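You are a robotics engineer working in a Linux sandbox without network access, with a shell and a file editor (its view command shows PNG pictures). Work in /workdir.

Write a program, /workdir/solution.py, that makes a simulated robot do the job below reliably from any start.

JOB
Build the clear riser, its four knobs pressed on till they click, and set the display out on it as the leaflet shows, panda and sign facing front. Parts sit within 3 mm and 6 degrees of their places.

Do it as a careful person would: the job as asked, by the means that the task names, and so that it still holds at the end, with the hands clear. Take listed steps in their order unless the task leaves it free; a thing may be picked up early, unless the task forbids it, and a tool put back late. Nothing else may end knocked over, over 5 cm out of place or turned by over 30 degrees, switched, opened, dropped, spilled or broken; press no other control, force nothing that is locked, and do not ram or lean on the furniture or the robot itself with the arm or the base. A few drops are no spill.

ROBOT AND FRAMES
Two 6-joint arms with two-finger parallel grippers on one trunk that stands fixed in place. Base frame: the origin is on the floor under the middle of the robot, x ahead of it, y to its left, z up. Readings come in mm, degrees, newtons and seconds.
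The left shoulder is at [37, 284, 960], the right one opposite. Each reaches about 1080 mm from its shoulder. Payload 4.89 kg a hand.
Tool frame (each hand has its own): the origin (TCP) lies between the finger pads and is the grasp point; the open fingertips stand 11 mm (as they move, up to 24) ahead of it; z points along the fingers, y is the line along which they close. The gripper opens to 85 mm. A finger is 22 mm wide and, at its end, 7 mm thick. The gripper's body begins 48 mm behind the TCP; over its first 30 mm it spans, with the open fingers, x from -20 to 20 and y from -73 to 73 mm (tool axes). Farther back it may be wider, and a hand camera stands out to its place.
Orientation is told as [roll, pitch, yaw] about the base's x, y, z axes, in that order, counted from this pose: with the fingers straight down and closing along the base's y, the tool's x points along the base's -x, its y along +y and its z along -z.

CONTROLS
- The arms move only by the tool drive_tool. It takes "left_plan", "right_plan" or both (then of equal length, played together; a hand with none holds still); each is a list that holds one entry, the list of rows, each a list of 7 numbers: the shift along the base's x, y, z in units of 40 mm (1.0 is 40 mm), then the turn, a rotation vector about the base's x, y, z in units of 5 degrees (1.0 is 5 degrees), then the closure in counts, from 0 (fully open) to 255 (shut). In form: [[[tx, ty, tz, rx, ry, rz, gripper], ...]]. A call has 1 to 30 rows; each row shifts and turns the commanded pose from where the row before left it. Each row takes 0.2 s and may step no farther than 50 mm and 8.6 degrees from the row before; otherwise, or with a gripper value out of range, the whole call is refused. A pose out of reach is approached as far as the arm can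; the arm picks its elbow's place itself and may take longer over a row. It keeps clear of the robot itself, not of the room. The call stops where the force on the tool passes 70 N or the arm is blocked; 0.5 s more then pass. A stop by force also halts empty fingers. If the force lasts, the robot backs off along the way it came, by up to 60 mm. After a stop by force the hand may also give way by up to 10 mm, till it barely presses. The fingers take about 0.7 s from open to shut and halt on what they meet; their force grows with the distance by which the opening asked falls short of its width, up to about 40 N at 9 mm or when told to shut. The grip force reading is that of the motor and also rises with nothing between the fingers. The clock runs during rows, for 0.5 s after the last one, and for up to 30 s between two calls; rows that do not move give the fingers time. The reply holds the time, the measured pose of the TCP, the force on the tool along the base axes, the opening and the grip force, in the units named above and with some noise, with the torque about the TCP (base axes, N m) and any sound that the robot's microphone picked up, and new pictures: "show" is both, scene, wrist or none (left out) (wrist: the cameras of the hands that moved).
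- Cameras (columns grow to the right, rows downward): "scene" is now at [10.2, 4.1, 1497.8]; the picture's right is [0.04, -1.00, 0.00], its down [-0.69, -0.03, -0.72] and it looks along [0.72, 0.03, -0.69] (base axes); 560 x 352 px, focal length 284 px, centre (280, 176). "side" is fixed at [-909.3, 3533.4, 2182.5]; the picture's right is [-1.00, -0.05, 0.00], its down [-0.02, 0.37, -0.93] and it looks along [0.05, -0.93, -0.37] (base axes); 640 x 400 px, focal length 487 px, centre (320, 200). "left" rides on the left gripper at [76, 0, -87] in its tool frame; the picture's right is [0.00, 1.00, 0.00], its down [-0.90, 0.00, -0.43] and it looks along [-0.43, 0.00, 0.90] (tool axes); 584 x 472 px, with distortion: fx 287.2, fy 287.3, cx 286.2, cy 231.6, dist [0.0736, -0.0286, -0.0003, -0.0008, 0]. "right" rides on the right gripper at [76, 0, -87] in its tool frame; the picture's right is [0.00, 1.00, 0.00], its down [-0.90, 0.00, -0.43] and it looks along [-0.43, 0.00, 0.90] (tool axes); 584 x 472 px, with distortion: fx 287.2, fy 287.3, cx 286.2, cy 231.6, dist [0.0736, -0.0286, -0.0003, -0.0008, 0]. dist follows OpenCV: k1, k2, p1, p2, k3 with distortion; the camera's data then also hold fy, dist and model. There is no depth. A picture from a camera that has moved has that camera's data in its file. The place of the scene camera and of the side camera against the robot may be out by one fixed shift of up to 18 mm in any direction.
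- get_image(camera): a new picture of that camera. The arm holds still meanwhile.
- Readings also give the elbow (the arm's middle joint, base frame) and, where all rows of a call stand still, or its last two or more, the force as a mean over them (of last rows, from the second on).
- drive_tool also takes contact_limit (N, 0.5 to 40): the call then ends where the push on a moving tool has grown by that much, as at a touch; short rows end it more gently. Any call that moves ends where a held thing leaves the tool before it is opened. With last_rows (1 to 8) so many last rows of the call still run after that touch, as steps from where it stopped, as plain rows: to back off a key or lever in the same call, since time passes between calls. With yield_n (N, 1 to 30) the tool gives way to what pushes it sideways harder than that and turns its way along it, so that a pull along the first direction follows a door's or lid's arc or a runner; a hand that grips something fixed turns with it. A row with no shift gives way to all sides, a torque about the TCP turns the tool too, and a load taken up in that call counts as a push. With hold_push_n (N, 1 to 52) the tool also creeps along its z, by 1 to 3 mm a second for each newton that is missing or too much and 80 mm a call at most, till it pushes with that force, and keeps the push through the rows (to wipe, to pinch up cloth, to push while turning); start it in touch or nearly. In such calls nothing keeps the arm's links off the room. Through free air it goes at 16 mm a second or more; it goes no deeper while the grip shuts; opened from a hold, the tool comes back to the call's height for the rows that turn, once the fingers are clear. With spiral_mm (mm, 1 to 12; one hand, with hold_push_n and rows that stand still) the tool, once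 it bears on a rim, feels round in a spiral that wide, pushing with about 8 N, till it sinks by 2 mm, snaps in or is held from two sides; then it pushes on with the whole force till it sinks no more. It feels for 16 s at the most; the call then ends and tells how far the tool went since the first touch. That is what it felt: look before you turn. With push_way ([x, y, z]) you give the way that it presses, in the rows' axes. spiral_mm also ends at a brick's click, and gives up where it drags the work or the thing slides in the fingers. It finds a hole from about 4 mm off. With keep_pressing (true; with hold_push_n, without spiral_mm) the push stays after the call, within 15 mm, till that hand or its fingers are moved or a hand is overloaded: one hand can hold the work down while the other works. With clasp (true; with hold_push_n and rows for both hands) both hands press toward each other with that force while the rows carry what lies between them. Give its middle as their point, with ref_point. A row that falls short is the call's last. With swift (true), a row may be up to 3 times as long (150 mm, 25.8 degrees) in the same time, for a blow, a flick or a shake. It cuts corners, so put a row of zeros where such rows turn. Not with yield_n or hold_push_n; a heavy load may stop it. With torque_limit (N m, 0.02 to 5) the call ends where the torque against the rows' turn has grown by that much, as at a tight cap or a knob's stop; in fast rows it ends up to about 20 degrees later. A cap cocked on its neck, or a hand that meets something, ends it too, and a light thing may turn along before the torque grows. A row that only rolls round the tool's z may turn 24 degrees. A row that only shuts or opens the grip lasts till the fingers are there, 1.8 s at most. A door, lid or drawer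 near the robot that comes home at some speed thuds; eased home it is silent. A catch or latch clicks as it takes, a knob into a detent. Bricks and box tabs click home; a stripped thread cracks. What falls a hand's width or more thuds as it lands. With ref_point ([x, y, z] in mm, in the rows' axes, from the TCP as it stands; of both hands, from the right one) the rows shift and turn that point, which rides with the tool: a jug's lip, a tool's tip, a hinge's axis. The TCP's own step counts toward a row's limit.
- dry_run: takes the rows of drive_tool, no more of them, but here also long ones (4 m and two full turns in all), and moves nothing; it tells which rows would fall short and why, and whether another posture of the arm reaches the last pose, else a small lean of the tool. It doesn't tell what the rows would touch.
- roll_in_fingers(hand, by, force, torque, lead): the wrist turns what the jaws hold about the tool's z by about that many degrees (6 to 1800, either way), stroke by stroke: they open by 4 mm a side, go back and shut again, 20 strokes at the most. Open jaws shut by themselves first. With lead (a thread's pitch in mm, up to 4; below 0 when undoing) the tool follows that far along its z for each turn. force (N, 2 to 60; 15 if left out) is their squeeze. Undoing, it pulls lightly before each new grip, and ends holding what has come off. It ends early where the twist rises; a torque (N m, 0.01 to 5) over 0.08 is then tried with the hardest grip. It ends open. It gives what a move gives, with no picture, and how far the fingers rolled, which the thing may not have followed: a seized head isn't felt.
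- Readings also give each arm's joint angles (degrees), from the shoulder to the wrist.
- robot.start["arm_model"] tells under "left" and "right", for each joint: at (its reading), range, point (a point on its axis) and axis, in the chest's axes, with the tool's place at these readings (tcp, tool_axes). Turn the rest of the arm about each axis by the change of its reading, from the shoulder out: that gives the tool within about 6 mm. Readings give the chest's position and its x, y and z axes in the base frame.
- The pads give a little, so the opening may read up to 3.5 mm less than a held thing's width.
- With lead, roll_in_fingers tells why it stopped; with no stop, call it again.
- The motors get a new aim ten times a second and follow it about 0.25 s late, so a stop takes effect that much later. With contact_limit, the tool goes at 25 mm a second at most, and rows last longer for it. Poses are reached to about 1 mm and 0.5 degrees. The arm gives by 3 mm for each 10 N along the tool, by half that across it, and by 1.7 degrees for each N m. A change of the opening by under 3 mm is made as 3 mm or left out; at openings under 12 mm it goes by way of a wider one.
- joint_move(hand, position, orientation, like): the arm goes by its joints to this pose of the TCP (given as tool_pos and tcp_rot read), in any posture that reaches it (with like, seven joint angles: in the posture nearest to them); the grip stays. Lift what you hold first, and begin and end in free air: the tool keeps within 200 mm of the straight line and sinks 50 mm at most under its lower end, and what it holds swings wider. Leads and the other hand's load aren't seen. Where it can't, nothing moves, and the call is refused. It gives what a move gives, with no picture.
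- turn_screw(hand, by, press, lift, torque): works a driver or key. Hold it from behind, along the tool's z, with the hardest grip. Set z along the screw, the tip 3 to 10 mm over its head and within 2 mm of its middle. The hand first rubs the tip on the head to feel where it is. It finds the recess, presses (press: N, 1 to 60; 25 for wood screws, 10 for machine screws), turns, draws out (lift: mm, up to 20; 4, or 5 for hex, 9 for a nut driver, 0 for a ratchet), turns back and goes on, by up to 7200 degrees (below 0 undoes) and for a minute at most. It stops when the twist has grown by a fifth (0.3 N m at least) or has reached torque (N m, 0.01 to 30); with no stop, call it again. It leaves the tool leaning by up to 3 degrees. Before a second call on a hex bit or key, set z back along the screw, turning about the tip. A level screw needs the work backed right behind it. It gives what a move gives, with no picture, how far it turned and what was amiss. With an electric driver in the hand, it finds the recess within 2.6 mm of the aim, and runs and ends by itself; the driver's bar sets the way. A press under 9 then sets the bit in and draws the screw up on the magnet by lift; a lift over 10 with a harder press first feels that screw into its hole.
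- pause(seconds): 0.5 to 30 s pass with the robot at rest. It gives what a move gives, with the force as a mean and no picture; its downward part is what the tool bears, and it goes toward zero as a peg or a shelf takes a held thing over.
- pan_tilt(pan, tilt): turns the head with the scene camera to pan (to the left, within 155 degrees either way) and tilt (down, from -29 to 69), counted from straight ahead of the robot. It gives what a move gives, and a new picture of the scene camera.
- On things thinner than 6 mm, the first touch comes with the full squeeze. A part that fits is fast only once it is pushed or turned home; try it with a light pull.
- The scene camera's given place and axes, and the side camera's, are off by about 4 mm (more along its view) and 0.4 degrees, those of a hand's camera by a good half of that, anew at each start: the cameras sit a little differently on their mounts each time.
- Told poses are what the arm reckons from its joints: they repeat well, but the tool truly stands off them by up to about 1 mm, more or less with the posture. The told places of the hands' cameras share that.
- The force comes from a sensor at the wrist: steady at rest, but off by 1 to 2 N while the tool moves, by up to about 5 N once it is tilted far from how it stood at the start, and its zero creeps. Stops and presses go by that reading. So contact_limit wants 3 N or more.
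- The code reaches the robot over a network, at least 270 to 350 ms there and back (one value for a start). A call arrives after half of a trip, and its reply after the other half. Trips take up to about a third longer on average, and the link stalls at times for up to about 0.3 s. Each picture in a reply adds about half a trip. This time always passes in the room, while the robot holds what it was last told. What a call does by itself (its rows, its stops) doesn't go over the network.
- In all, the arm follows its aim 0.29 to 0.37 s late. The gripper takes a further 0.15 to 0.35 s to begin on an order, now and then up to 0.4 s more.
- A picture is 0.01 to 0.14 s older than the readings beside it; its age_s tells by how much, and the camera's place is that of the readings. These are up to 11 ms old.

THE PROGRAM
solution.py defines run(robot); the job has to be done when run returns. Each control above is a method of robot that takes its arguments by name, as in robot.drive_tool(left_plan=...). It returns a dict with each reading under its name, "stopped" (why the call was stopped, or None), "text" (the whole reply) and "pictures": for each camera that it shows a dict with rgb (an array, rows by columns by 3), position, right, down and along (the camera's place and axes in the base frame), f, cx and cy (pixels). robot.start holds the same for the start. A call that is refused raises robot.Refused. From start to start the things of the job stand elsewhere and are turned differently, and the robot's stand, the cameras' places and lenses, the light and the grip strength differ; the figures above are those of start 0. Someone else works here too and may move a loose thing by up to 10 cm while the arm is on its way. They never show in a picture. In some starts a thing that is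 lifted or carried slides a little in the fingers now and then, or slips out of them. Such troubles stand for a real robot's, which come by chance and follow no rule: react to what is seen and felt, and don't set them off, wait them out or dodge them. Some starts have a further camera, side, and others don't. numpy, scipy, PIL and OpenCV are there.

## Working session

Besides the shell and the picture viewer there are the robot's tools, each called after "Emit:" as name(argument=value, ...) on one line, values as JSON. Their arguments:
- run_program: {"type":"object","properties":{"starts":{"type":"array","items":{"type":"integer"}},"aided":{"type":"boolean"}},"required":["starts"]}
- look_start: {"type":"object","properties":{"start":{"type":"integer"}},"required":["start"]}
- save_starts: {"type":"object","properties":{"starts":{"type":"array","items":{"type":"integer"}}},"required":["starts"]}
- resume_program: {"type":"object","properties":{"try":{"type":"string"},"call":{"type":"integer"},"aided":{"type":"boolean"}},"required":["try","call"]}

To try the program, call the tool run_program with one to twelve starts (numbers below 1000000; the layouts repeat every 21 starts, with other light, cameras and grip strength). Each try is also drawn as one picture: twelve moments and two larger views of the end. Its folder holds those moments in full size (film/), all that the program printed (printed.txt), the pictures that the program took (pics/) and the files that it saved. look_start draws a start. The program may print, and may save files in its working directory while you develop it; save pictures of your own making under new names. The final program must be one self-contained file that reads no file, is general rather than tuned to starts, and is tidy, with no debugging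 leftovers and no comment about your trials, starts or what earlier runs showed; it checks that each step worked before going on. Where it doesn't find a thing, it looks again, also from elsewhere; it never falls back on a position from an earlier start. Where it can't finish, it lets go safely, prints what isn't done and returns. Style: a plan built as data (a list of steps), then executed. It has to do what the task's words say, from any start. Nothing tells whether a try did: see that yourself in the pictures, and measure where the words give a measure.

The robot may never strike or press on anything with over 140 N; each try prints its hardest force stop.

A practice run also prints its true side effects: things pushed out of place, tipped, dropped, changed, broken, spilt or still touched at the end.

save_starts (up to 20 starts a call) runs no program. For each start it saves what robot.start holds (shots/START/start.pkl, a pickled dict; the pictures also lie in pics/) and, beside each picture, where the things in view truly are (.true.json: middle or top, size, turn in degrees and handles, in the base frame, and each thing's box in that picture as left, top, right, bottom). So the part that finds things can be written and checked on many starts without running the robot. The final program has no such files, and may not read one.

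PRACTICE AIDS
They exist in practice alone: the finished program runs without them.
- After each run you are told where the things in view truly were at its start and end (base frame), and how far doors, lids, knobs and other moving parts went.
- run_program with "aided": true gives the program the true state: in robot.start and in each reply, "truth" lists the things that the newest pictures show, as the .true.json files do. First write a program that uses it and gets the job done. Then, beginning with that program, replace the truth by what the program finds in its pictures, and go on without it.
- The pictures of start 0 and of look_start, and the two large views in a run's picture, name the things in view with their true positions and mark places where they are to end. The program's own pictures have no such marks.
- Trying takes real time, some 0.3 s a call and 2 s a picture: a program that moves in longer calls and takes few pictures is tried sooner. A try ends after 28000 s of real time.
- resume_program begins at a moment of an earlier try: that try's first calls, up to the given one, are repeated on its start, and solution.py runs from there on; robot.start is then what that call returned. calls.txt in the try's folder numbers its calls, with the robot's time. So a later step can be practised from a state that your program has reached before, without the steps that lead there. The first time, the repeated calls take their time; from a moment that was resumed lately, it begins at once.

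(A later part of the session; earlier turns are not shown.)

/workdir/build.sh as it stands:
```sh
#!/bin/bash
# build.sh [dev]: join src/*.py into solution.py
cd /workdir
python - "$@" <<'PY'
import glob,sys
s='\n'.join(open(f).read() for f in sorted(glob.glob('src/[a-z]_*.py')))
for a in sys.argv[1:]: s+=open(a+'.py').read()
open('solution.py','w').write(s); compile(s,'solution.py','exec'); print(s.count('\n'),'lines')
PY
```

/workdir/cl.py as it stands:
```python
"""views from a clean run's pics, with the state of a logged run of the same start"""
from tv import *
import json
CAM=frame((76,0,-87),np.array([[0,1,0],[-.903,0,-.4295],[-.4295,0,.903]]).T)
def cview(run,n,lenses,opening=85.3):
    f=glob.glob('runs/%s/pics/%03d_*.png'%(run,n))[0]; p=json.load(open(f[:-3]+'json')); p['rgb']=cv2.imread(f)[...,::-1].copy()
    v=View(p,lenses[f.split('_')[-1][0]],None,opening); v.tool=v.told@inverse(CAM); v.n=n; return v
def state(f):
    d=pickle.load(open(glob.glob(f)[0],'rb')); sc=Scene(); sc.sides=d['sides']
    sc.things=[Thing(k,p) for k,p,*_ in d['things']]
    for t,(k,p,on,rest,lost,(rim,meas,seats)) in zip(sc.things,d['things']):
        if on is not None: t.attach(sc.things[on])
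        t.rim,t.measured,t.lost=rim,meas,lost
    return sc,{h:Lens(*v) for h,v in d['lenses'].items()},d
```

View /workdir/v/end054.png

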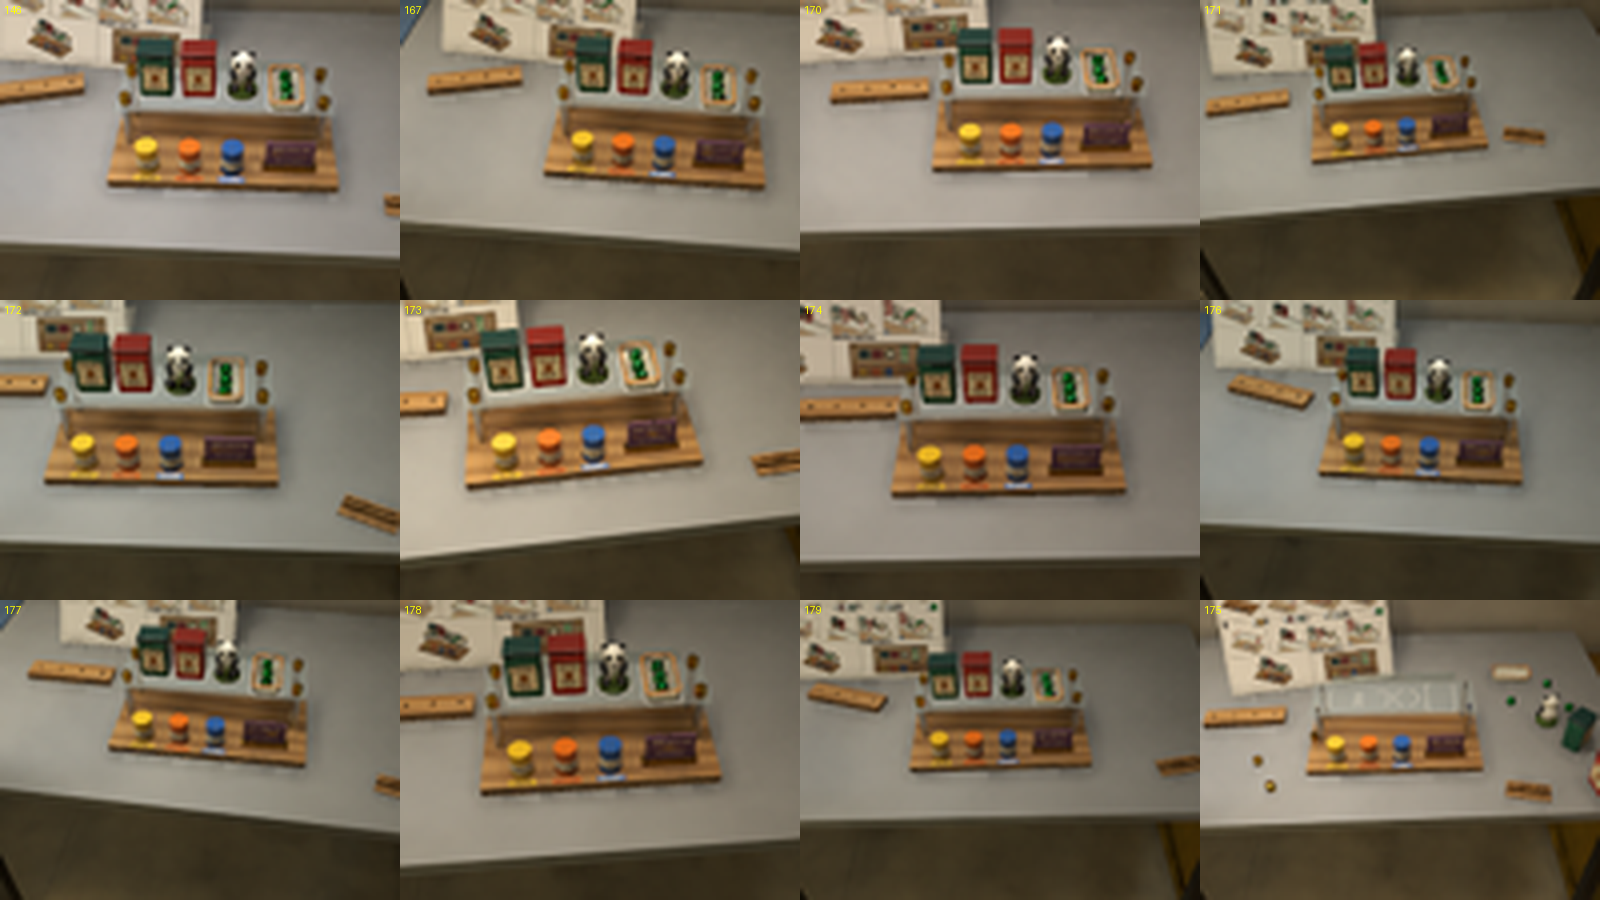

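View /workdir/runs/054_start179/film.png

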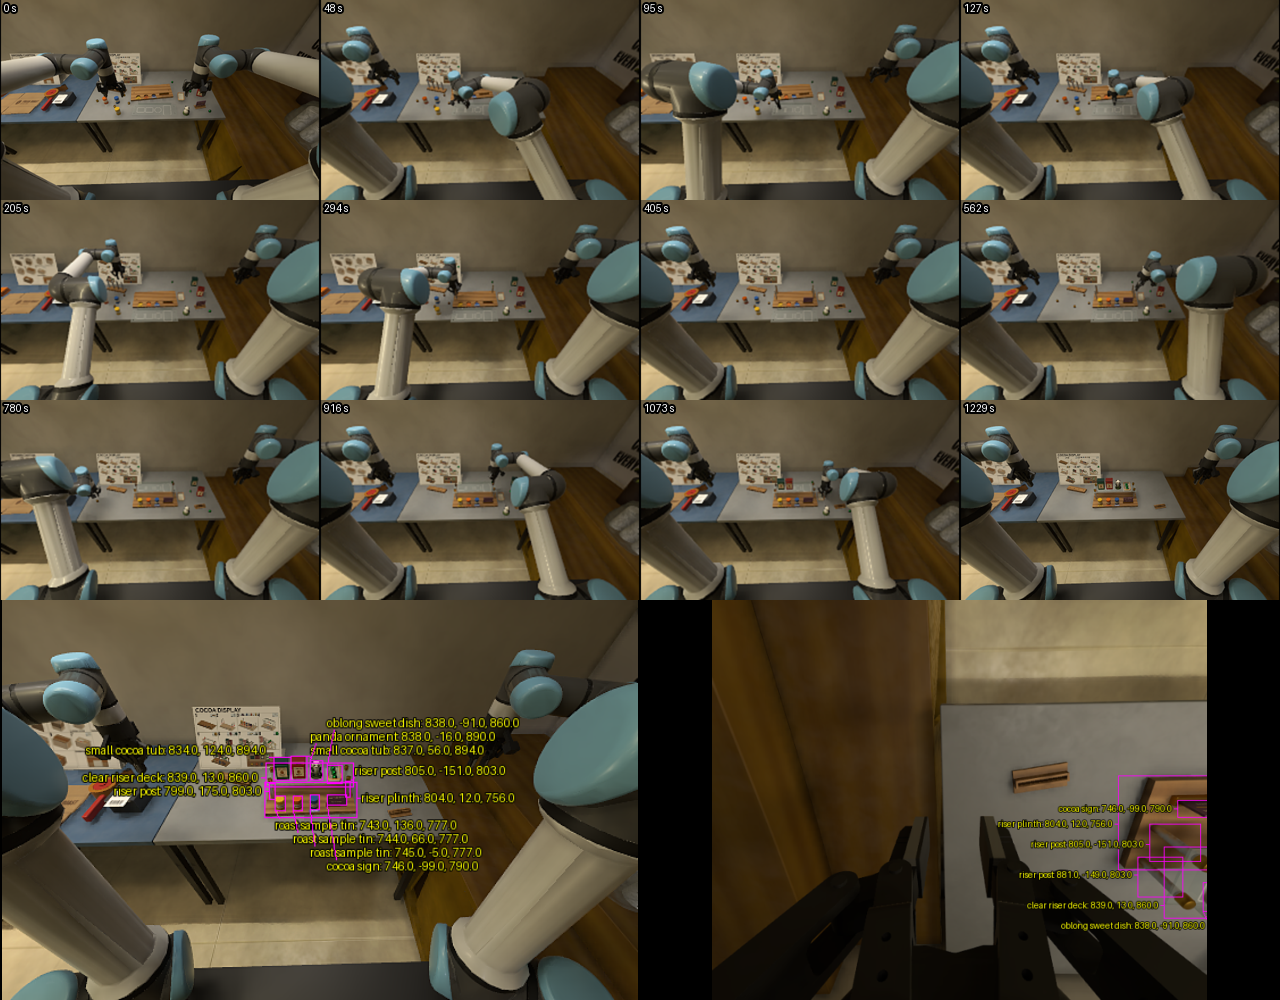

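```bash
cd /workdir; echo ------; cat dev.py; echo ------; cat rs.py; echo -----; cat t78.py
```

```text
------


# ======================= development hook (not part of the final program)
import pickle as _pk, time as _time, traceback as _tb, builtins as _bi, os as _os
np.set_printoptions(precision=1, suppress=True, linewidth=220)
_LOG = open('log.txt', 'w'); _S = dict(n=0, t=0, pic=0, job=None, truth=[], hist=[])
def _log(*a): _bi.print('%6.1f' % _S['t'], *a, file=_LOG, flush=True)
def print(*a): _log('PRINT', *a); _S['hist'].append(' '.join(map(str, a))[:110])
_NAMES = {'sign in holder': 'sign', 'holder': 'rest', 'rack': 'block'}
def _err(thing):
    c = [o for o in _S['truth'] if _NAMES.get(thing.kind, thing.kind).split()[-1] in o['name']]
    if thing.kind != 'rack': c = [o for o in c if 'block' not in o['name'] and ('rest' not in o['name']) == (thing.kind != 'holder')]
    if not c: return 'no truth'
    m = apply(thing.pose, [thing.shape.middle if thing.kind != 'sign in holder' else (0, 0, 36)])[0]
    o = min(c, key=lambda o: length(o['centre'] - m)); r = thing.shape.repeat
    return 'err %s yaw %.1f tilt %.1f/%s' % (m - o['centre'], ((yaw_of(thing.pose) - o['yaw'] + r / 2) % r - r / 2) * (r > 15), tilt_of(thing.pose), o.get('tilt'))
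class _Spy:
    def __init__(s, r): s.r = r; s.start = r.start
    def __getattr__(s, name):
        def call(**kw):
            _S['n'] += 1
            if _S['n'] > _S.get('budget', 1100): raise RuntimeError('call budget')
            rep = getattr(s.r, name)(**kw)
            _S['t'] = rep.get('t', _S['t'])
            if name == 'get_image': _S['truth'] = rep.get('truth') or []
            elif name == 'drive_tool':
                h = 'left' if 'left_plan' in kw else 'right'; rows = np.array(kw[h + '_plan'][0])
                extra = [l for l in rep['text'].split('\n') if not l.startswith(('t:', 'left', 'right', 'chest', 'head'))]
                _log('  #%d' % _S['n'], h[0], len(rows), 'd', rows[:, :3].sum(0) * 40, 'g', int(rows[0, 6]), {k: v for k, v in kw.items() if 'plan' not in k and k != 'push_way'} or '',
                     '->', rep[h + '_tool_pos'], 'F', rep[h + '_contact_force'], 'w', rep[h + '_grip_width'], rep[h + '_grasp_force'], ' | '.join(extra).replace('the force on the tool changed by as much as was asked; the commanded pose now lies on the row\'s line, as far along as the tool got', 'TOUCH').replace(' (left hand)', '').replace(' (right hand)', '')[:300])
            return rep
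        return call
def _wrap(cls, name, after=None, before=None):
    f = getattr(cls, name)
    def g(*a, **k):
        t0 = _time.process_time()
        if before: before(*a, **k)
        r = f(*a, **k)
        if after: after(r, _time.process_time() - t0, *a, **k)
        return r
    setattr(cls, name, g)
def _state():
    j = _S['job']
    return [(t.kind, t.pose, j.scene.things.index(t.on) if t.on else None, t.rest, t.lost, (t.rim, t.measured, [(_ix(s.base), s.place, s.rim) for s in t.seats])) for t in j.scene.things]
def _ix(t): return _S['job'].scene.things.index(t) if t else None
def _looked(v, dt, hand):
    import sys
    _S['pic'] += 1; j = _S['job']; fr = sys._getframe(2); tag = fr.f_code.co_name
    while tag in ('view_from', 'look_around', 'glance') or '<' in tag: fr = fr.f_back; tag = fr.f_code.co_name
    name = 'p%03d_%s_%s' % (_S['pic'], tag, hand.name[0]); _log('  look', name, ('held ' + _err(hand.held)) if hand.held else '')
    p = dict(v.picture); p['rgb'] = cv2.imencode('.png', p['rgb'])[1]
    _pk.dump(dict(picture=p, tool=hand.tool, opening=hand.opening, error=hand.lens.error, grey=hand.lens.grey, truth=_S['truth'], things=_state(), step=_S.get('step'), call=_S['n'],
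                  sides=j.scene.sides if j.scene else None, held=j.scene.things.index(hand.held) if hand.held else None, grasp=hand.grasp, asked=hand.asked,
                  lenses={h.name[0]: (h.lens.error, h.lens.grey) for h in j.hands.values()}, placed={k: j.scene.things.index(t) for k, t in j.placed.items()},
                  handle=hand.handle and vars(hand.handle), clicked=[_ix(t) for t in j.clicked]), open(name + '.pkl', 'wb'))
_wrap(Hand, 'look', _looked)
_wrap(Matcher, 'likeness', lambda r, dt, m, *a: _S.update(like=r))
_wrap(Scene, 'sharpen', lambda r, dt, *a: _S.setdefault('fits', []).append(r))
_wrap(Scene, 'confirm', lambda r, dt, s, t, v: _log('  confirm', t.kind, r, 'n %d share %.2f like %.2f' % (*max(_S['fits'], key=lambda f: f[0]), _S.get('like', 0)), place_of(t.pose), '%.1f' % yaw_of(t.pose), _err(t)), lambda *a: _S.update(fits=[]))
_wrap(Scene, 'identify', lambda r, dt, s, t, *a: _log('  identify', t.kind, r, t.rest, place_of(t.pose), '%.1f' % yaw_of(t.pose), _err(t), '%.1fs' % dt))
_wrap(Scene, 'discover', lambda r, dt, s, t, *a, **k: _log('  discover', t.kind, r, t.rest, 'like %.2f' % _S.get('like', 0), place_of(t.pose), '%.1f' % yaw_of(t.pose), _err(t) if len(a) > 1 else '', '%.1fs' % dt))
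_refine = refine
def refine(things, views, others, spread, *a):
    p0 = things[0].pose; r = _refine(things, views, others, spread, *a)
    if spread[2]: _log('  refine', things[0].kind, 'n %d share %.2f' % r, 'change', place_of(things[0].pose) - place_of(p0), Rotation.from_matrix(things[0].pose[:3, :3] @ p0[:3, :3].T).as_rotvec(degrees=True), _err(things[0]))
    return r
def _planned(m, dt, j, t, goal, start=None):
    f = lambda T: 'lean %.0f roll %.0f spare %.0f' % (tilt_of(T @ DOWN), posture(m.side, T)[1], posture(m.side, T)[0])
    m and start is None and _log("  plan", t.kind, t.rest, place_of(t.pose), '->', place_of(goal), '%s c%.1f w%.0f o%.0f | %s | %s' % ('LR'[m.side < 0], m.cost, m.handle.width, m.opening, f(t.pose @ m.grasp), f(goal @ m.spin @ m.grasp)) if m else None, '%.1fs' % dt)
_wrap(Job, 'plan', _planned)
_wrap(Job, 'attempt', None, lambda j, s: (_S.update(job=j, step=s.title), _log('STEP', s.title, 'call', _S['n'])))
_calibrate = calibrate
def calibrate(*a):
    r = _calibrate(*a); _log('  calibrated %d' % r, np.round(a[1][0].lens.error, 2).tolist(), place_of(a[0].pose), '%.2f' % yaw_of(a[0].pose)); return r
_run = run
def run(robot):
    try: _run(_Spy(robot))
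    except Exception: _log(_tb.format_exc()); _bi.print(_tb.format_exc()[-160:])
    _log('END cpu %.0f' % _time.process_time(), 'calls', _S['n'], 'pics', _S['pic'])
    _pk.dump(_state(), open('end.pkl', 'wb')); _bi.print(len(_S['hist']) - 1, 'setbacks;', _S['hist'][-1:])
def _grade(T):
    get = lambda n: [o for o in T if n in o['name'] and 'block' not in o['name'] and 'rest' not in o['name']]
    pl = get('plinth')[0]; P = level(*pl['centre'][:2], 0, pl['yaw']); loc = lambda o: apply(inverse(P), [o['centre']])[0]
    d = lambda k: (MARKS[k][0], MARKS[k][1] + 35.5)
    want = [('post', (*a, 803), None) for a in POST_HOLES] + [('tin', (*a, 776.8), None) for a in SOCKETS.values()] + [('knob', (*a, 859), None) for a in POST_HOLES]
    pairs = [(np.array(w[:2]), min(get(n), key=lambda o: length(loc(o) - w))['centre'][:2]) for n, w, _ in want[:7] if get(n)]
    pairs = [(a, b) for a, b in pairs if length(apply(P, [(*a, 0)])[0, :2] - b) < 5]
    if len(pairs) > 2:
        f = least_squares(lambda v: np.concatenate([apply(P @ level(v[0], v[1], 0, v[2]), [(*a, 0)])[0, :2] - b for a, b in pairs] + [v * .2]), np.zeros(3)).x; P = P @ level(f[0], f[1], 0, f[2])
    want += [('sign', (*SLOT, 790), 360), ('deck', (0, 35.5, 860), 360), ('tub', (*d('green tub'), 894), 180), ('tub', (*d('red tub'), 894), 180), ('panda', (*d('panda'), 890), 360), ('dish', (*d('dish'), 860), 180)]
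    want += [('truffle', (d('dish')[0], d('dish')[1] + y, 863.8), None) for y in (29, 0, -29)]; out = []
    for n, w, rep in want:
        if not get(n): out.append(n + ' unseen'); continue
        o = min(get(n), key=lambda o: length(loc(o) - w)); e = loc(o) - w; y = ((o['yaw'] - yaw_of(P) + rep / 2) % rep - rep / 2) if rep else 0
        bad = length(e) > 3 or abs(y) > 6 or o.get('tilt', 0) > 6
        if bad or length(e) > 1.8 or abs(y) > 3: out.append('%s%s %s y%.0f t%s' % ('BAD ' * int(bad), n, e.round(1).tolist() if length(e) < 15 else 'far', y, o.get('tilt', 0)))
    return '; '.join(out) or 'all within 1.8'
_run2 = run
def run(robot):
    _run2(robot)
    T = robot.get_image(camera='scene').get('truth')
    if T: _pk.dump(T, open('endtruth.pkl', 'wb')); _log('PRINT GRADE', _grade(T))
------
"""rs.py RUN PICTURE [extra ...]: dev build that restores the job's state of that picture; prints the call to resume at"""
import sys,glob,pickle,base64,os,re
run,n=sys.argv[1],int(sys.argv[2]); f=glob.glob(f'/workdir/runs/{run}/p{n:03d}_*.pkl')[0]
d=pickle.load(open(f,'rb'))
st={k:d.get(k) for k in ('things','sides','held','grasp','step','placed','handle','asked','lenses','clicked')}; st['hand']=f[-5]
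os.system('./build.sh dev')
open('solution.py','a').write('''
import base64 as _b64
_ST = _pk.loads(_b64.b64decode(%r))
def _restore(robot):
    robot.start = robot.pause(seconds=0.5); job = Job(robot); _S['job'] = job; job.scene.sides = _ST['sides']
    T = job.scene.things = [Thing(k, p, lost=l) for k, p, o, r, l, pl in _ST['things']]
    at = lambda i: None if i is None else T[i]
    for t, e in zip(T, _ST['things']):
        t.attach(at(e[2]))
        if e[5]: t.rim, t.measured, t.seats = *e[5][:2], [Seat(at(b), p, r) for b, p, r in e[5][2]]
        elif t.on: t.rim = {'post': 13, 'sign': 12, 'deck': 15, 'knob': 8.5}.get(t.kind, 14 * ('tin' in t.kind))
    for h in job.hands.values():
        h.lens.error, h.lens.grey = _ST['lenses'][h.name[0]]; h.asked = h.opening
        if h.name[0] == _ST['hand'] and _ST['held'] is not None:
            h.held, h.grasp, h.asked, h.handle = T[_ST['held']], _ST['grasp'], _ST['asked'], Handle(**_ST['handle'])
    job.placed = {k: T[i] for k, i in (_ST['placed'] or {}).items()}; job.clicked = {T[i] for i in _ST['clicked'] or []}
    return job
def _extra(job, robot): pass
def _run(robot):
    job = _restore(robot)
    if _extra(job, robot): return
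    for step in PLAN[[s.title for s in PLAN].index(_ST['step']):]:
        try: job.attempt(step)
        except Failure as f: job.give_up(); print('Stopped', f); return
    print('done')
'''%base64.b64encode(pickle.dumps(st)).decode()+''.join(open(a+'.py').read() for a in sys.argv[3:]))
print('resume at call',d['call'],d['step'])
-----
from cl import *
import os
run='052_start166'
N=[(int(p.split('/')[-1][:3]),p.split('_')[-1][0]) for p in sorted(glob.glob(f'runs/{run}/pics/*.png')) if p.split('_')[-1][0] in 'lr']
N=[x for x in N if x[0]>0]; print(N[:24])
L={'l':Lens(),'r':Lens()}
V=[cview(run,n,L) for n,h in N[:22]]
L['l'].grey=balance(V[:3]); L['r'].grey=balance(V[3:6])
sc=Scene(); sc.sides=ConvexHull(table_outline(V[:6])).equations
sc.things=[Thing(k,frame(),lost=True) for k in INVENTORY]
for t in sc.things: t.lost=not sc.discover(t,V[:6])
deck=sc.one('deck')
for views in (V[6:14],V[14:22]):
    sc.sharpen(deck,views,(12,8,5)); print(calibrate(deck,views,sc.without(deck)),views[0].lens.error)
for v in V[:6]: v.correct()
for t in sc.without(deck): sc.confirm(t,V[:6]); print(t.kind,place_of(t.pose))
f=[g for g in sorted(glob.glob('runs/042_start124/p*_take_*.pkl')) if 'green' in pickle.load(open(g,'rb'))['step']][0]
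s2,_,d=state(f)
for a,b in zip(s2.things,sc.things):
    if a.on is None and a.kind!='plinth': a.pose=b.pose
s2.one('plinth').pose=level(809,52,740,-88.8); s2.one('green tub').pose=pickle.load(open('v/tub166.pkl','rb'))
d['things']=[(e[0],t.pose,*e[2:]) for e,t in zip(d['things'],s2.things)]
d['lenses']={h:(l.error,l.grey) for h,l in L.items()}; d['sides']=sc.sides; d['call']=345
os.makedirs('runs/fake166',exist_ok=True); pickle.dump(d,open('runs/fake166/p001_take_r.pkl','wb'))
```

```bash
cd /workdir && cat src/e_hands.py; grep -h "slipped" runs/04[2-9]_*/printed.txt runs/05[24]_*/printed.txt | sed 's/.*: the //' | sort | uniq -c | sort -rn
```

```text
# --------------------------------------------------------------------------------------- hands

class Hand:
    """One arm with its gripper and its camera."""

    def __init__(self, robot, name, side):
        self.robot, self.name, self.side = robot, name, side
        self.lens, self.asked, self.clicked, self.knocks = Lens(), OPEN, False, 0
        self.held, self.grasp, self.handle, self.tries = None, None, None, 0
        self.note(robot.start)

    def note(self, reply):
        self.tool = tool_pose(reply[f"{self.name}_tool_pos"], reply[f"{self.name}_tcp_rot"])
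        self.opening = reply[f"{self.name}_grip_width"]
        self.force = np.array(reply[f"{self.name}_contact_force"])
        self.clicked |= "snap" in reply["text"] or "click" in reply["text"]
        if self.held:
            self.held.pose = self.tool @ inverse(self.grasp)

    def play(self, rows, **options):
        """Play rows of six numbers; returns why the robot stopped short, or None."""
        counts = int(np.clip(round((OPEN - self.asked) / 0.335), 0, 255))
        for first in range(0, len(rows), 30):
            plan = [[[*map(float, row), counts] for row in rows[first:first + 30]]]
            reply = self.robot.drive_tool(**{f"{self.name}_plan": plan}, **options)
            self.note(reply)
            empty = self.opening < self.asked + 1.3 or "left the tool" in (reply["stopped"] or "")
            if self.held and empty:
                thing, self.held = self.held, None
                thing.lost = True
                raise Setback(f"the {thing.kind} slipped out of the fingers")
            if reply["stopped"]:
                return reply["stopped"]
        return None

    def rows(self, poses, strides):
        """The rows that lead through the poses, each leg in strides of at most so many mm."""
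        rows, last = [], self.tool
        for pose, stride in zip(poses, np.broadcast_to(strides, len(poses))):
            shift = place_of(pose) - place_of(last)
            turn = Rotation.from_matrix(pose[:3, :3] @ last[:3, :3].T).as_rotvec(degrees=True)
            count = int(np.ceil(max(length(shift) / stride, length(turn) / min(8, stride), 1)))
            rows += [np.r_[shift / 40, turn / 5] / count] * count
            last = pose
        return rows

    def go(self, poses, stride=30):
        """Move through free air."""
        stopped = self.play(self.rows(poses, stride) + [np.zeros(6)])
        self.knocks += bool(stopped)
        if stopped and self.knocks > 2:
            raise Failure(f"the {self.name} arm keeps running into things")
        if stopped or length(place_of(self.tool) - place_of(poses[-1])) > 12:
            raise Setback(f"the {self.name} arm did not get through ({stopped or 'it fell short'})")

    def lower(self, goal, gently=0, limit=4):
        """Go down to the goal, the last `gently` mm slowly, or till the tool meets something.
        Returns how far above the goal it then stands."""
        height = self.tool[2, 3] - goal[2, 3]
        self.go([within_reach(self.side, raised(goal, height))])
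        beyond = 2 if self.held and not self.handle.hover else 0
        legs = [raised(goal, min(height, gently)), raised(goal, -beyond)]
        self.play(self.rows(legs, (5, 1.5)), contact_limit=limit)
        return self.tool[2, 3] - goal[2, 3]

    def slack(self):
        """How far the held thing could slide down before it left the fingers."""
        tips = apply(self.tool, [fingertip(self.opening) * Z])
        return apply(self.held.pose, self.held.shape.points)[:, 2].max() - tips[0, 2]

    def rise(self, height):
        self.go([raised(self.tool, height)])

    def press(self, force, seconds=1.0):
        """Push straight down with this force, then ease off. Returns the force that was reached."""
        self.play([np.zeros(6)] * round(seconds / 0.2), hold_push_n=force, push_way=[0, 0, -1])
        reached = self.force[2]
        for _ in range(3):
            if self.force[2] > 5:
                self.rise(0.25 * (self.force[2] - 2))
        return reached

    def drag(self, shift):
        """Draw what is under the fingertips along with a light press; it lags a little."""
        rows = self.rows([frame(shift * (1 + 0.7 / length(shift))) @ self.tool], 1.5)
        self.play(rows + [np.zeros(6)] * 2, hold_push_n=5, push_way=[0, 0, -1])

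    def move_fingers(self, opening):
        self.asked = float(np.clip(opening, 0, OPEN))
        self.play([np.zeros(6)] * 4)

    def look(self):
        picture = self.robot.get_image(camera=self.name)["pictures"][self.name]
        return View(picture, self.lens, self.tool, self.opening)


def vantage(point, distance, angles):
    """The tool pose at these angles from which the hand's camera looks at the point."""
    return tool_pose(point, angles) @ frame(np.array([0.43, 0, -0.9]) * distance - (76, 0, -87))
     12 knob slipped out of the fingers; trying again
      4 dish slipped out of the fingers; trying again
      3 green tub slipped out of the fingers; trying again
      2 plinth slipped out of the fingers; trying again
      1 post slipped out of the fingers; trying again
```

```bash
cd /workdir && cat src/f_scene.py
```

```text
# ----------------------------------------------------------------------------- what stands where

INVENTORY = ["plinth", "rack", "leaflet", "red tub", "green tub", "yellow tin", "orange tin",
             "blue tin", "sign in holder", "panda", "dish", *["truffle"] * 3, *["knob"] * 4, "deck"]
FLOORS = {"plinth": PLINTH_TOP, "rack": RACK_TOP, "deck": DECK_TOP, "dish": DISH_FLOOR}


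class Scene:
    """What is known of the table and the things on it."""

    def __init__(self):
        self.sides, self.things = None, []

    def all(self, kind):
        return [thing for thing in self.things if thing.kind == kind]

    def one(self, kind):
        return self.all(kind)[0]

    def riders(self, base):
        """The thing itself and, after it, everything that stands on it."""
        return [base] + [thing for thing in self.things
                         if thing is not base and thing.rides_on(base)]

    def without(self, *things):
        return [thing for thing in self.things if thing not in things and not thing.lost]

    def inland(self, points):
        """How far the points lie inside the table's edges."""
        return -(points[..., :2] @ self.sides[:, :2].T + self.sides[:, 2]).max(-1)

    def sharpen(self, thing, views, reaches=(5, 3, 2, 2)):
        """Refine the pose of a resting thing by its edges, and by those of the parts set in it."""
        group = [rider for rider in self.riders(thing) if rider is thing or rider.rim]
        turn = 10 if thing.shows_yaw and not (thing.measured and len(views) == 1) else 0
        return refine(group, views, self.without(*group), [4, 4, 0, 0, 0, turn], reaches)

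    def confirm(self, thing, views):
        """Whether the views show the thing about where it should be; if so, update its pose."""
        matcher = Matcher(thing, views, self.without(thing), thing.rest)
        expected, fits = thing.pose, []
        starts = [expected]
        if not thing.measured:
            spot = matcher.climb(expected @ inverse(matcher.rest), 3, 4 * thing.shows_yaw)
            starts.append(spot @ matcher.rest)
        for thing.pose in starts:
            fits.append((*self.sharpen(thing, views), thing.pose))
        count, share, pose = fits[-1] if fits[-1][0] > 1.1 * fits[0][0] else fits[0]
        likeness = matcher.likeness(pose @ inverse(matcher.rest))
        there = count >= 10 and (share > 0.5 or share > 0.3 and (likeness > 0.55 or count > 100))
        if thing.measured and len(views) == 1:
            # One picture only touches up a measured pose: the more it shows, the more it counts.
            shift = place_of(pose) - place_of(expected)
            there = there and (length(shift) < 2.5 or count > 150)
            pose = frame(shift * count / (count + 60)) @ expected
        thing.pose = pose if there else expected
        return there

    def ground(self, thing, step):
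        """A grid of the spots on which the thing could lie, and what is under each."""
        spots = table_grid(step)
        under = np.full(spots.shape[:2], None)
        for base in self.without(*self.riders(thing)):
            if base.kind in FLOORS and base.shape.radius > thing.shape.radius:
                top = base.pose[2, 3] + FLOORS[base.kind]
                local = apply(inverse(base.pose), spots)
                over = (abs(local[..., :2]) < base.shape.points.max(0)[:2]).all(-1)
                over &= spots[..., 2] < top
                spots[over, 2], under[over] = top, base
        return spots, under

    def matches(self, thing, views, rests, near, within, skip=()):
        """For each way of resting, the seat that suits the thing's colours best: within a
        distance of a point, but not around the points to skip. The likeliest comes first."""
        step = 5 if thing.kind in ("deck", "post") else min(max(thing.shape.radius / 5, 4), 16)
        spots, under = self.ground(thing, step)
        allowed = (self.inland(spots) > 8) & (length(spots[..., :2] - near[:2]) < within)
        for point in skip:
            allowed &= length(spots[..., :2] - point[:2]) > (45 if thing.kind == "post" else 15)
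        found = []
        for rest in rests:
            matcher = Matcher(thing, views, self.without(*self.riders(thing)), rest)
            spot = matcher.search(spots, allowed, step)
            if spot is None or self.inland(place_of(spot)) < 0:
                continue
            base, pose = under.flat[length(spots - place_of(spot)).argmin()], spot @ matcher.rest
            seat = Seat(base, inverse(base.pose) @ pose if base else pose)
            if matcher.likeness(spot, 0.1) >= 0.42:
                found.append((matcher.score(spot), seat))
        return [seat for _, seat in sorted(found, key=lambda entry: -entry[0])]

    def discover(self, thing, views, rests=("upright",), near=Z, within=np.inf, skip=()):
        """Search the views for the thing; tells whether it was found."""
        seats = self.matches(thing, views, rests, near, within, skip)
        if seats:
            seats[0].receive(thing)
            self.sharpen(thing, views)
        if seats and thing.kind == "leaflet":       # its drawings make the colours a rough guide
            starts = thing.pose @ level(*grid(0, (-15, 0, 15), 0, range(-12, 13, 6)))
            best_fit(thing, starts, views, self.without(thing), 0.3, (15, 15, 0, 0, 0, 10))
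        return bool(seats)

    def identify(self, thing, views):
        """Settle how a thing rests: of all the ways that its colours allow, it is the one whose
        outlines meet the most edges in close views. Tells whether they meet enough."""
        def turns(vectors):
            return frame(thing.centre) @ turned(vectors) @ frame(-thing.centre) @ thing.pose

        def rate(weight):
            counts, shares = np.transpose([self.recount(thing, view) for view in views])
            merit = counts @ shares
            fits.append((weight * merit, merit / max(counts.sum(), 1), thing.seat))

        if thing.kind == "post":
            return read_post(thing, views, [other for other in self.without(thing)
                                            if other.kind != "leaflet"])
        fits, radius = [], thing.shape.radius
        for seat in self.matches(thing, views, thing.shape.rests, thing.centre, radius + 10):
            seat.receive(thing)
            matcher = Matcher(thing, views, self.without(thing), thing.rest)
            yaws = np.arange(0, 360, (30 if radius < 20 else 180) if thing.lies else 360)
            for thing.pose in turns(np.outer(yaws, Z)):
                if radius < 20:     # its outline is much the same any way up, so its colour counts
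                    spot = matcher.climb(thing.pose @ inverse(matcher.rest), 3, 0)
                    thing.pose = spot @ matcher.rest
                    self.sharpen(thing, views, (5, 3, 2))
                    rate(matcher.coverage(thing.pose @ inverse(matcher.rest)) ** 6)
                else:
                    self.sharpen(thing, views, (8, 5, 3))
                    rate(1)
        if not fits:
            return False
        _, share, seat = max(fits, key=lambda fit: fit[0])
        seat.receive(thing)
        if thing.kind in PORTABLE and radius > 30 and (thing.lies or share < 0.5):
            # One side of it may be propped up on something.
            tilted = turns(12 * about(Z, np.arange(0, 360, 45))[:, :3, 0])
            best_fit(thing, raised(tilted, radius / 6), views, self.without(thing))
            rate(0.85)
        _, share, seat = max(fits, key=lambda fit: fit[0])
        seat.receive(thing)
        if thing.kind == "sign":
            read_sign(thing, views[0])
        return share > (0.4 if thing.lies else 0.45)

    def stuck(self, thing, views):
        """Whether the views show the thing aslant in the mouth of its hole; updates its pose."""
        seat = thing.pose
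        tilt, azimuth = grid(range(8, 25, 4), range(0, 360, 15))
        starts = raised(seat, thing.rim - 4) @ turned(tilt[:, None] * about(Z, azimuth)[:, :3, 0])
        fitted = best_fit(thing, starts, views, self.without(thing), 0.6)
        return fitted and length(place_of(thing.pose) - place_of(seat)) < thing.rim + 5

    def recount(self, thing, view):
        """How many outline points of the thing meet edges, and what share, after a small shift."""
        pose, group = thing.pose, self.riders(thing)
        result = refine(group, [view], self.without(*group), [1.5, 1.5, 0, 0, 0, 0], (4, 2))
        thing.pose = pose
        return result

    def free_spots(self, thing, near, reserved=()):
        """Well spread spots on the table with room for the thing, the nearest first."""
        spots = table_grid(10).reshape(-1, 3)
        room = Relief(self.without(thing) + list(reserved)).room(spots) - thing.shape.radius
        tools = frame(spots + 70 * Z) @ DOWN
        reached = np.maximum(posture(1, tools)[0], posture(-1, tools)[0]) > 15
        cost = length(spots[:, :2] - near[:2]) - 4 * room.clip(max=60)
        cost[(room < 16) | (self.inland(spots) < 55) | ~reached] = np.inf
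        while np.isfinite(cost).any():
            spot = spots[cost.argmin()]
            yield spot
            cost[length(spots - spot) < 70] = np.inf

    def way_out(self, thing):
        """The direction in which the easiest way starts along which the thing can be dragged to
        where it can be taken; or None."""
        relief, axis = Relief(self.without(thing)), thing.pose[:3, 2]
        cells = np.transpose(grid(range(-16, 17), range(-16, 17), 0))
        shifts = apply(about(Z, np.degrees(np.arctan2(axis[1], axis[0]))), 12 * cells)
        body, start = apply(thing.pose, thing_skin(thing.shape)[:, :3]), length(cells).argmin()
        blocked = np.mean(relief.room(body + shifts[:, None], body[:, 2].min() + 3) == 0, axis=1)
        inland = self.inland(thing.centre + shifts)
        free = (blocked <= max(blocked[start], 0.04)) & (inland >= min(inland[start], 30))
        steps, rolls = cells - cells[:, None], thing.lies and thing.shape.repeat != 180
        toil = length(steps) * (2.4 + 100 * blocked) + 6 * rolls * abs(steps[..., 1])
        toils, before = dijkstra(toil * free * (length(steps) < 2.5), True, start, True)
        ends = np.flatnonzero((cells % 2 == 0).all(1) & (toils > 0) & (inland > 30))
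        least, cell = np.inf, None
        for end in ends[np.argsort(toils[ends])]:
            if toils[end] < least:
                cost = grasp_cost(Thing(thing.kind, frame(shifts[end]) @ thing.pose), relief)
                if toils[end] + cost < least:
                    least, cell = toils[end] + cost, end
        if cell is None:
            return None
        while before[cell] != start:
            cell = before[cell]
        return shifts[cell] / length(shifts[cell])

    def in_the_way(self, thing, paths, margin):
        """For each path of a sliding thing, which of the other things it comes too near."""
        others = self.without(*self.riders(thing))
        limit = thing.shape.points.max(0)[:2] + margin
        hits = []
        for other in others:
            points = apply(other.pose, thing_skin(other.shape)[:, :3])
            points = points[points[:, 2] < TABLE + 70] * (1, 1, 0)
            edge = trace(points[ConvexHull(points[:, :2]).vertices], 12)
            hits.append((abs(apply(inverse(paths), edge)[..., :2]) < limit).all(-1).any((-1, -2)))
        return others, np.transpose(hits)
```

```bash
cd /workdir
sed -n 205,245p runs/054_start175/calls.txt | tr '\n' ';'; ./build.sh dev
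```

```text
205 530.0 s drive_tool;206 530.2 s get_image;207 535.0 s drive_tool;208 535.2 s get_image;209 539.9 s drive_tool;210 543.9 s drive_tool;211 544.1 s get_image;212 547.1 s drive_tool;213 547.4 s get_image;214 553.4 s drive_tool;215 553.7 s get_image;216 555.3 s drive_tool;217 559.4 s drive_tool;218 561.6 s drive_tool;219 567.4 s drive_tool;220 567.7 s get_image;221 569.3 s drive_tool;222 574.5 s drive_tool;223 576.4 s drive_tool;224 578.3 s drive_tool;225 582.9 s drive_tool;226 583.2 s get_image;227 586.1 s drive_tool;228 586.4 s get_image;229 591.4 s drive_tool;230 591.7 s get_image;231 593.2 s drive_tool;232 600.1 s drive_tool;233 602.4 s drive_tool;234 604.8 s drive_tool;235 606.5 s drive_tool;236 609.3 s drive_tool;237 609.5 s get_image;238 614.2 s drive_tool;239 614.5 s get_image;240 620.1 s drive_tool;241 620.4 s get_image;242 623.9 s drive_tool;243 624.1 s get_image;244 627.7 s drive_tool;245 628.0 s get_image;2291 lines
```

Emit:
run_program(starts=[175], aided=true)

```text
start 175: the program ran to its end; ended at 2085 s after 1008 calls; force stops 0; side effects: none; picture: runs/055_start175/film.png
truly, at the start (base frame, mm): riser plinth middle [865.0, -21.0, 756.0], turned -91.0 degrees; riser post middle [902.0, 451.0, 801.0], turned -87.0 degrees; riser post middle [904.0, 403.0, 801.0], turned -87.0 degrees; riser post middle [907.0, 355.0, 801.0], turned -87.0 degrees; riser post middle [909.0, 307.0, 801.0], turned -87.0 degrees; clear riser deck middle [678.0, 46.0, 755.0], turned -94.0 degrees; small cocoa tub middle [788.0, -397.0, 784.0], turned -48.0 degrees; small cocoa tub middle [656.0, -419.0, 784.0], turned -171.0 degrees; panda ornament middle [871.0, -351.0, 780.0], turned 104.0 degrees; oblong sweet dish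 middle [1058.0, -297.0, 750.0], turned 175.0 degrees; foil truffle middle [943.0, -277.0, 750.0], turned -143.0 degrees; foil truffle middle [1013.0, -386.0, 750.0], turned -180.0 degrees; foil truffle middle [912.0, -417.0, 750.0], turned -93.0 degrees; roast sample tin middle [694.0, 343.0, 771.0], turned 82.0 degrees; roast sample tin middle [696.0, 276.0, 771.0], turned -31.0 degrees; roast sample tin middle [807.0, 493.0, 771.0], turned -12.0 degrees
truly, at the end (base frame, mm): riser plinth middle [806.0, 17.0, 756.0], turned -91.0 degrees; riser post middle [805.0, 180.0, 803.0], turned -105.0 degrees; riser post middle [877.0, -147.0, 803.0], turned -151.0 degrees; riser post middle [881.0, 179.0, 803.0], turned -105.0 degrees; riser post middle [801.0, -146.0, 803.0], turned -102.0 degrees; clear riser deck middle [841.0, 17.0, 860.0], turned -91.0 degrees; small cocoa tub middle [841.0, 128.0, 894.0], turned -91.0 degrees; small cocoa tub middle [839.0, 60.0, 894.0], turned -91.0 degrees; panda ornament middle [838.0, -13.0, 890.0], turned -91.0 degrees; oblong sweet dish middle [837.0, -87.0, 860.0], turned -91.0 degrees; foil truffle middle [838.0, -87.0, 864.0], turned -98.0 degrees; foil truffle middle [867.0, -86.0, 864.0], turned -164.0 degrees; foil truffle middle [807.0, -86.0, 864.0], turned -75.0 degrees; roast sample tin middle [748.0, 142.0, 777.0], turned 38.0 degrees; roast sample tin middle [748.0, 71.0, 777.0], turned -46.0 degrees; roast sample tin middle [747.0, 1.0, 777.0], turned -57.0 degrees
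7 setbacks; ['The riser is built and the display is set out.']
```

```bash
cd /workdir && grep -E "PRINT|STEP" runs/055_start175/log.txt | cut -c1-170
```

```text
   0.0 STEP find the parts call 0
  24.6 STEP count the posts and the sign call 14
  24.6 STEP calibrate the right camera call 14
  59.4 STEP calibrate the left camera call 30
  94.3 STEP place the parts more exactly call 47
  94.3 STEP slide the deck to the table's edge call 47
 128.9 STEP draw the plinth within reach call 58
 159.3 STEP bring forward what the riser would shut off call 69
 159.3 STEP measure the plinth call 69
 179.3 STEP stand post 1 in the plinth call 73
 383.7 PRINT stand post 1 in the plinth: the post does not go down into its place; trying again
 572.2 PRINT stand post 1 in the plinth: the post does not go down into its place; trying again
 773.8 PRINT stand post 1 in the plinth: the post does not go down into its place; trying again
 820.2 PRINT stand post 1 in the plinth: the post is not where it was put; trying again
 952.8 STEP stand post 2 in the plinth call 526
1031.5 STEP stand post 3 in the plinth call 566
1065.5 STEP stand post 4 in the plinth call 579
1198.1 STEP stand the sign in its slot call 655
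1212.4 PRINT stand the sign in its slot: the sign slipped out of the fingers; trying again
1244.9 PRINT stand the sign in its slot: the sign slipped out of the fingers; trying again
1354.2 STEP set the yellow tin in its socket call 715
1390.4 STEP set the orange tin in its socket call 728
1422.2 STEP set the blue tin in its socket call 741
1459.5 STEP check that the posts stand straight call 755
1516.3 STEP lay the deck on the posts call 775
1561.8 STEP set knob 1 on its post call 794
1592.4 STEP set knob 2 on its post call 806
1626.1 STEP set knob 3 on its post call 819
1653.5 STEP set knob 4 on its post call 831
1687.4 STEP press knob 1 till it clicks call 844
1713.2 STEP press knob 2 till it clicks call 857
1736.8 STEP press knob 3 till it clicks call 867
1759.1 STEP press knob 4 till it clicks call 877
1781.3 STEP measure the riser call 887
1792.4 STEP set the green tub on its mark call 892
1831.9 STEP set the red tub on its mark call 906
1870.1 STEP set the dish on its mark call 920
1898.8 STEP set the panda on its mark call 932
1935.1 STEP lay truffle 1 in the dish call 945
1962.2 STEP lay truffle 2 in the dish call 957
1978.9 PRINT lay truffle 2 in the dish: the truffle slipped out of the fingers; trying again
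2044.9 STEP lay truffle 3 in the dish call 990
2072.7 STEP look the display over call 1002
2079.3 STEP move the hands clear call 1006
2084.4 PRINT The riser is built and the display is set out.
2084.4 PRINT GRADE knob unseen; knob unseen; knob unseen; knob unseen; sign unseen
```

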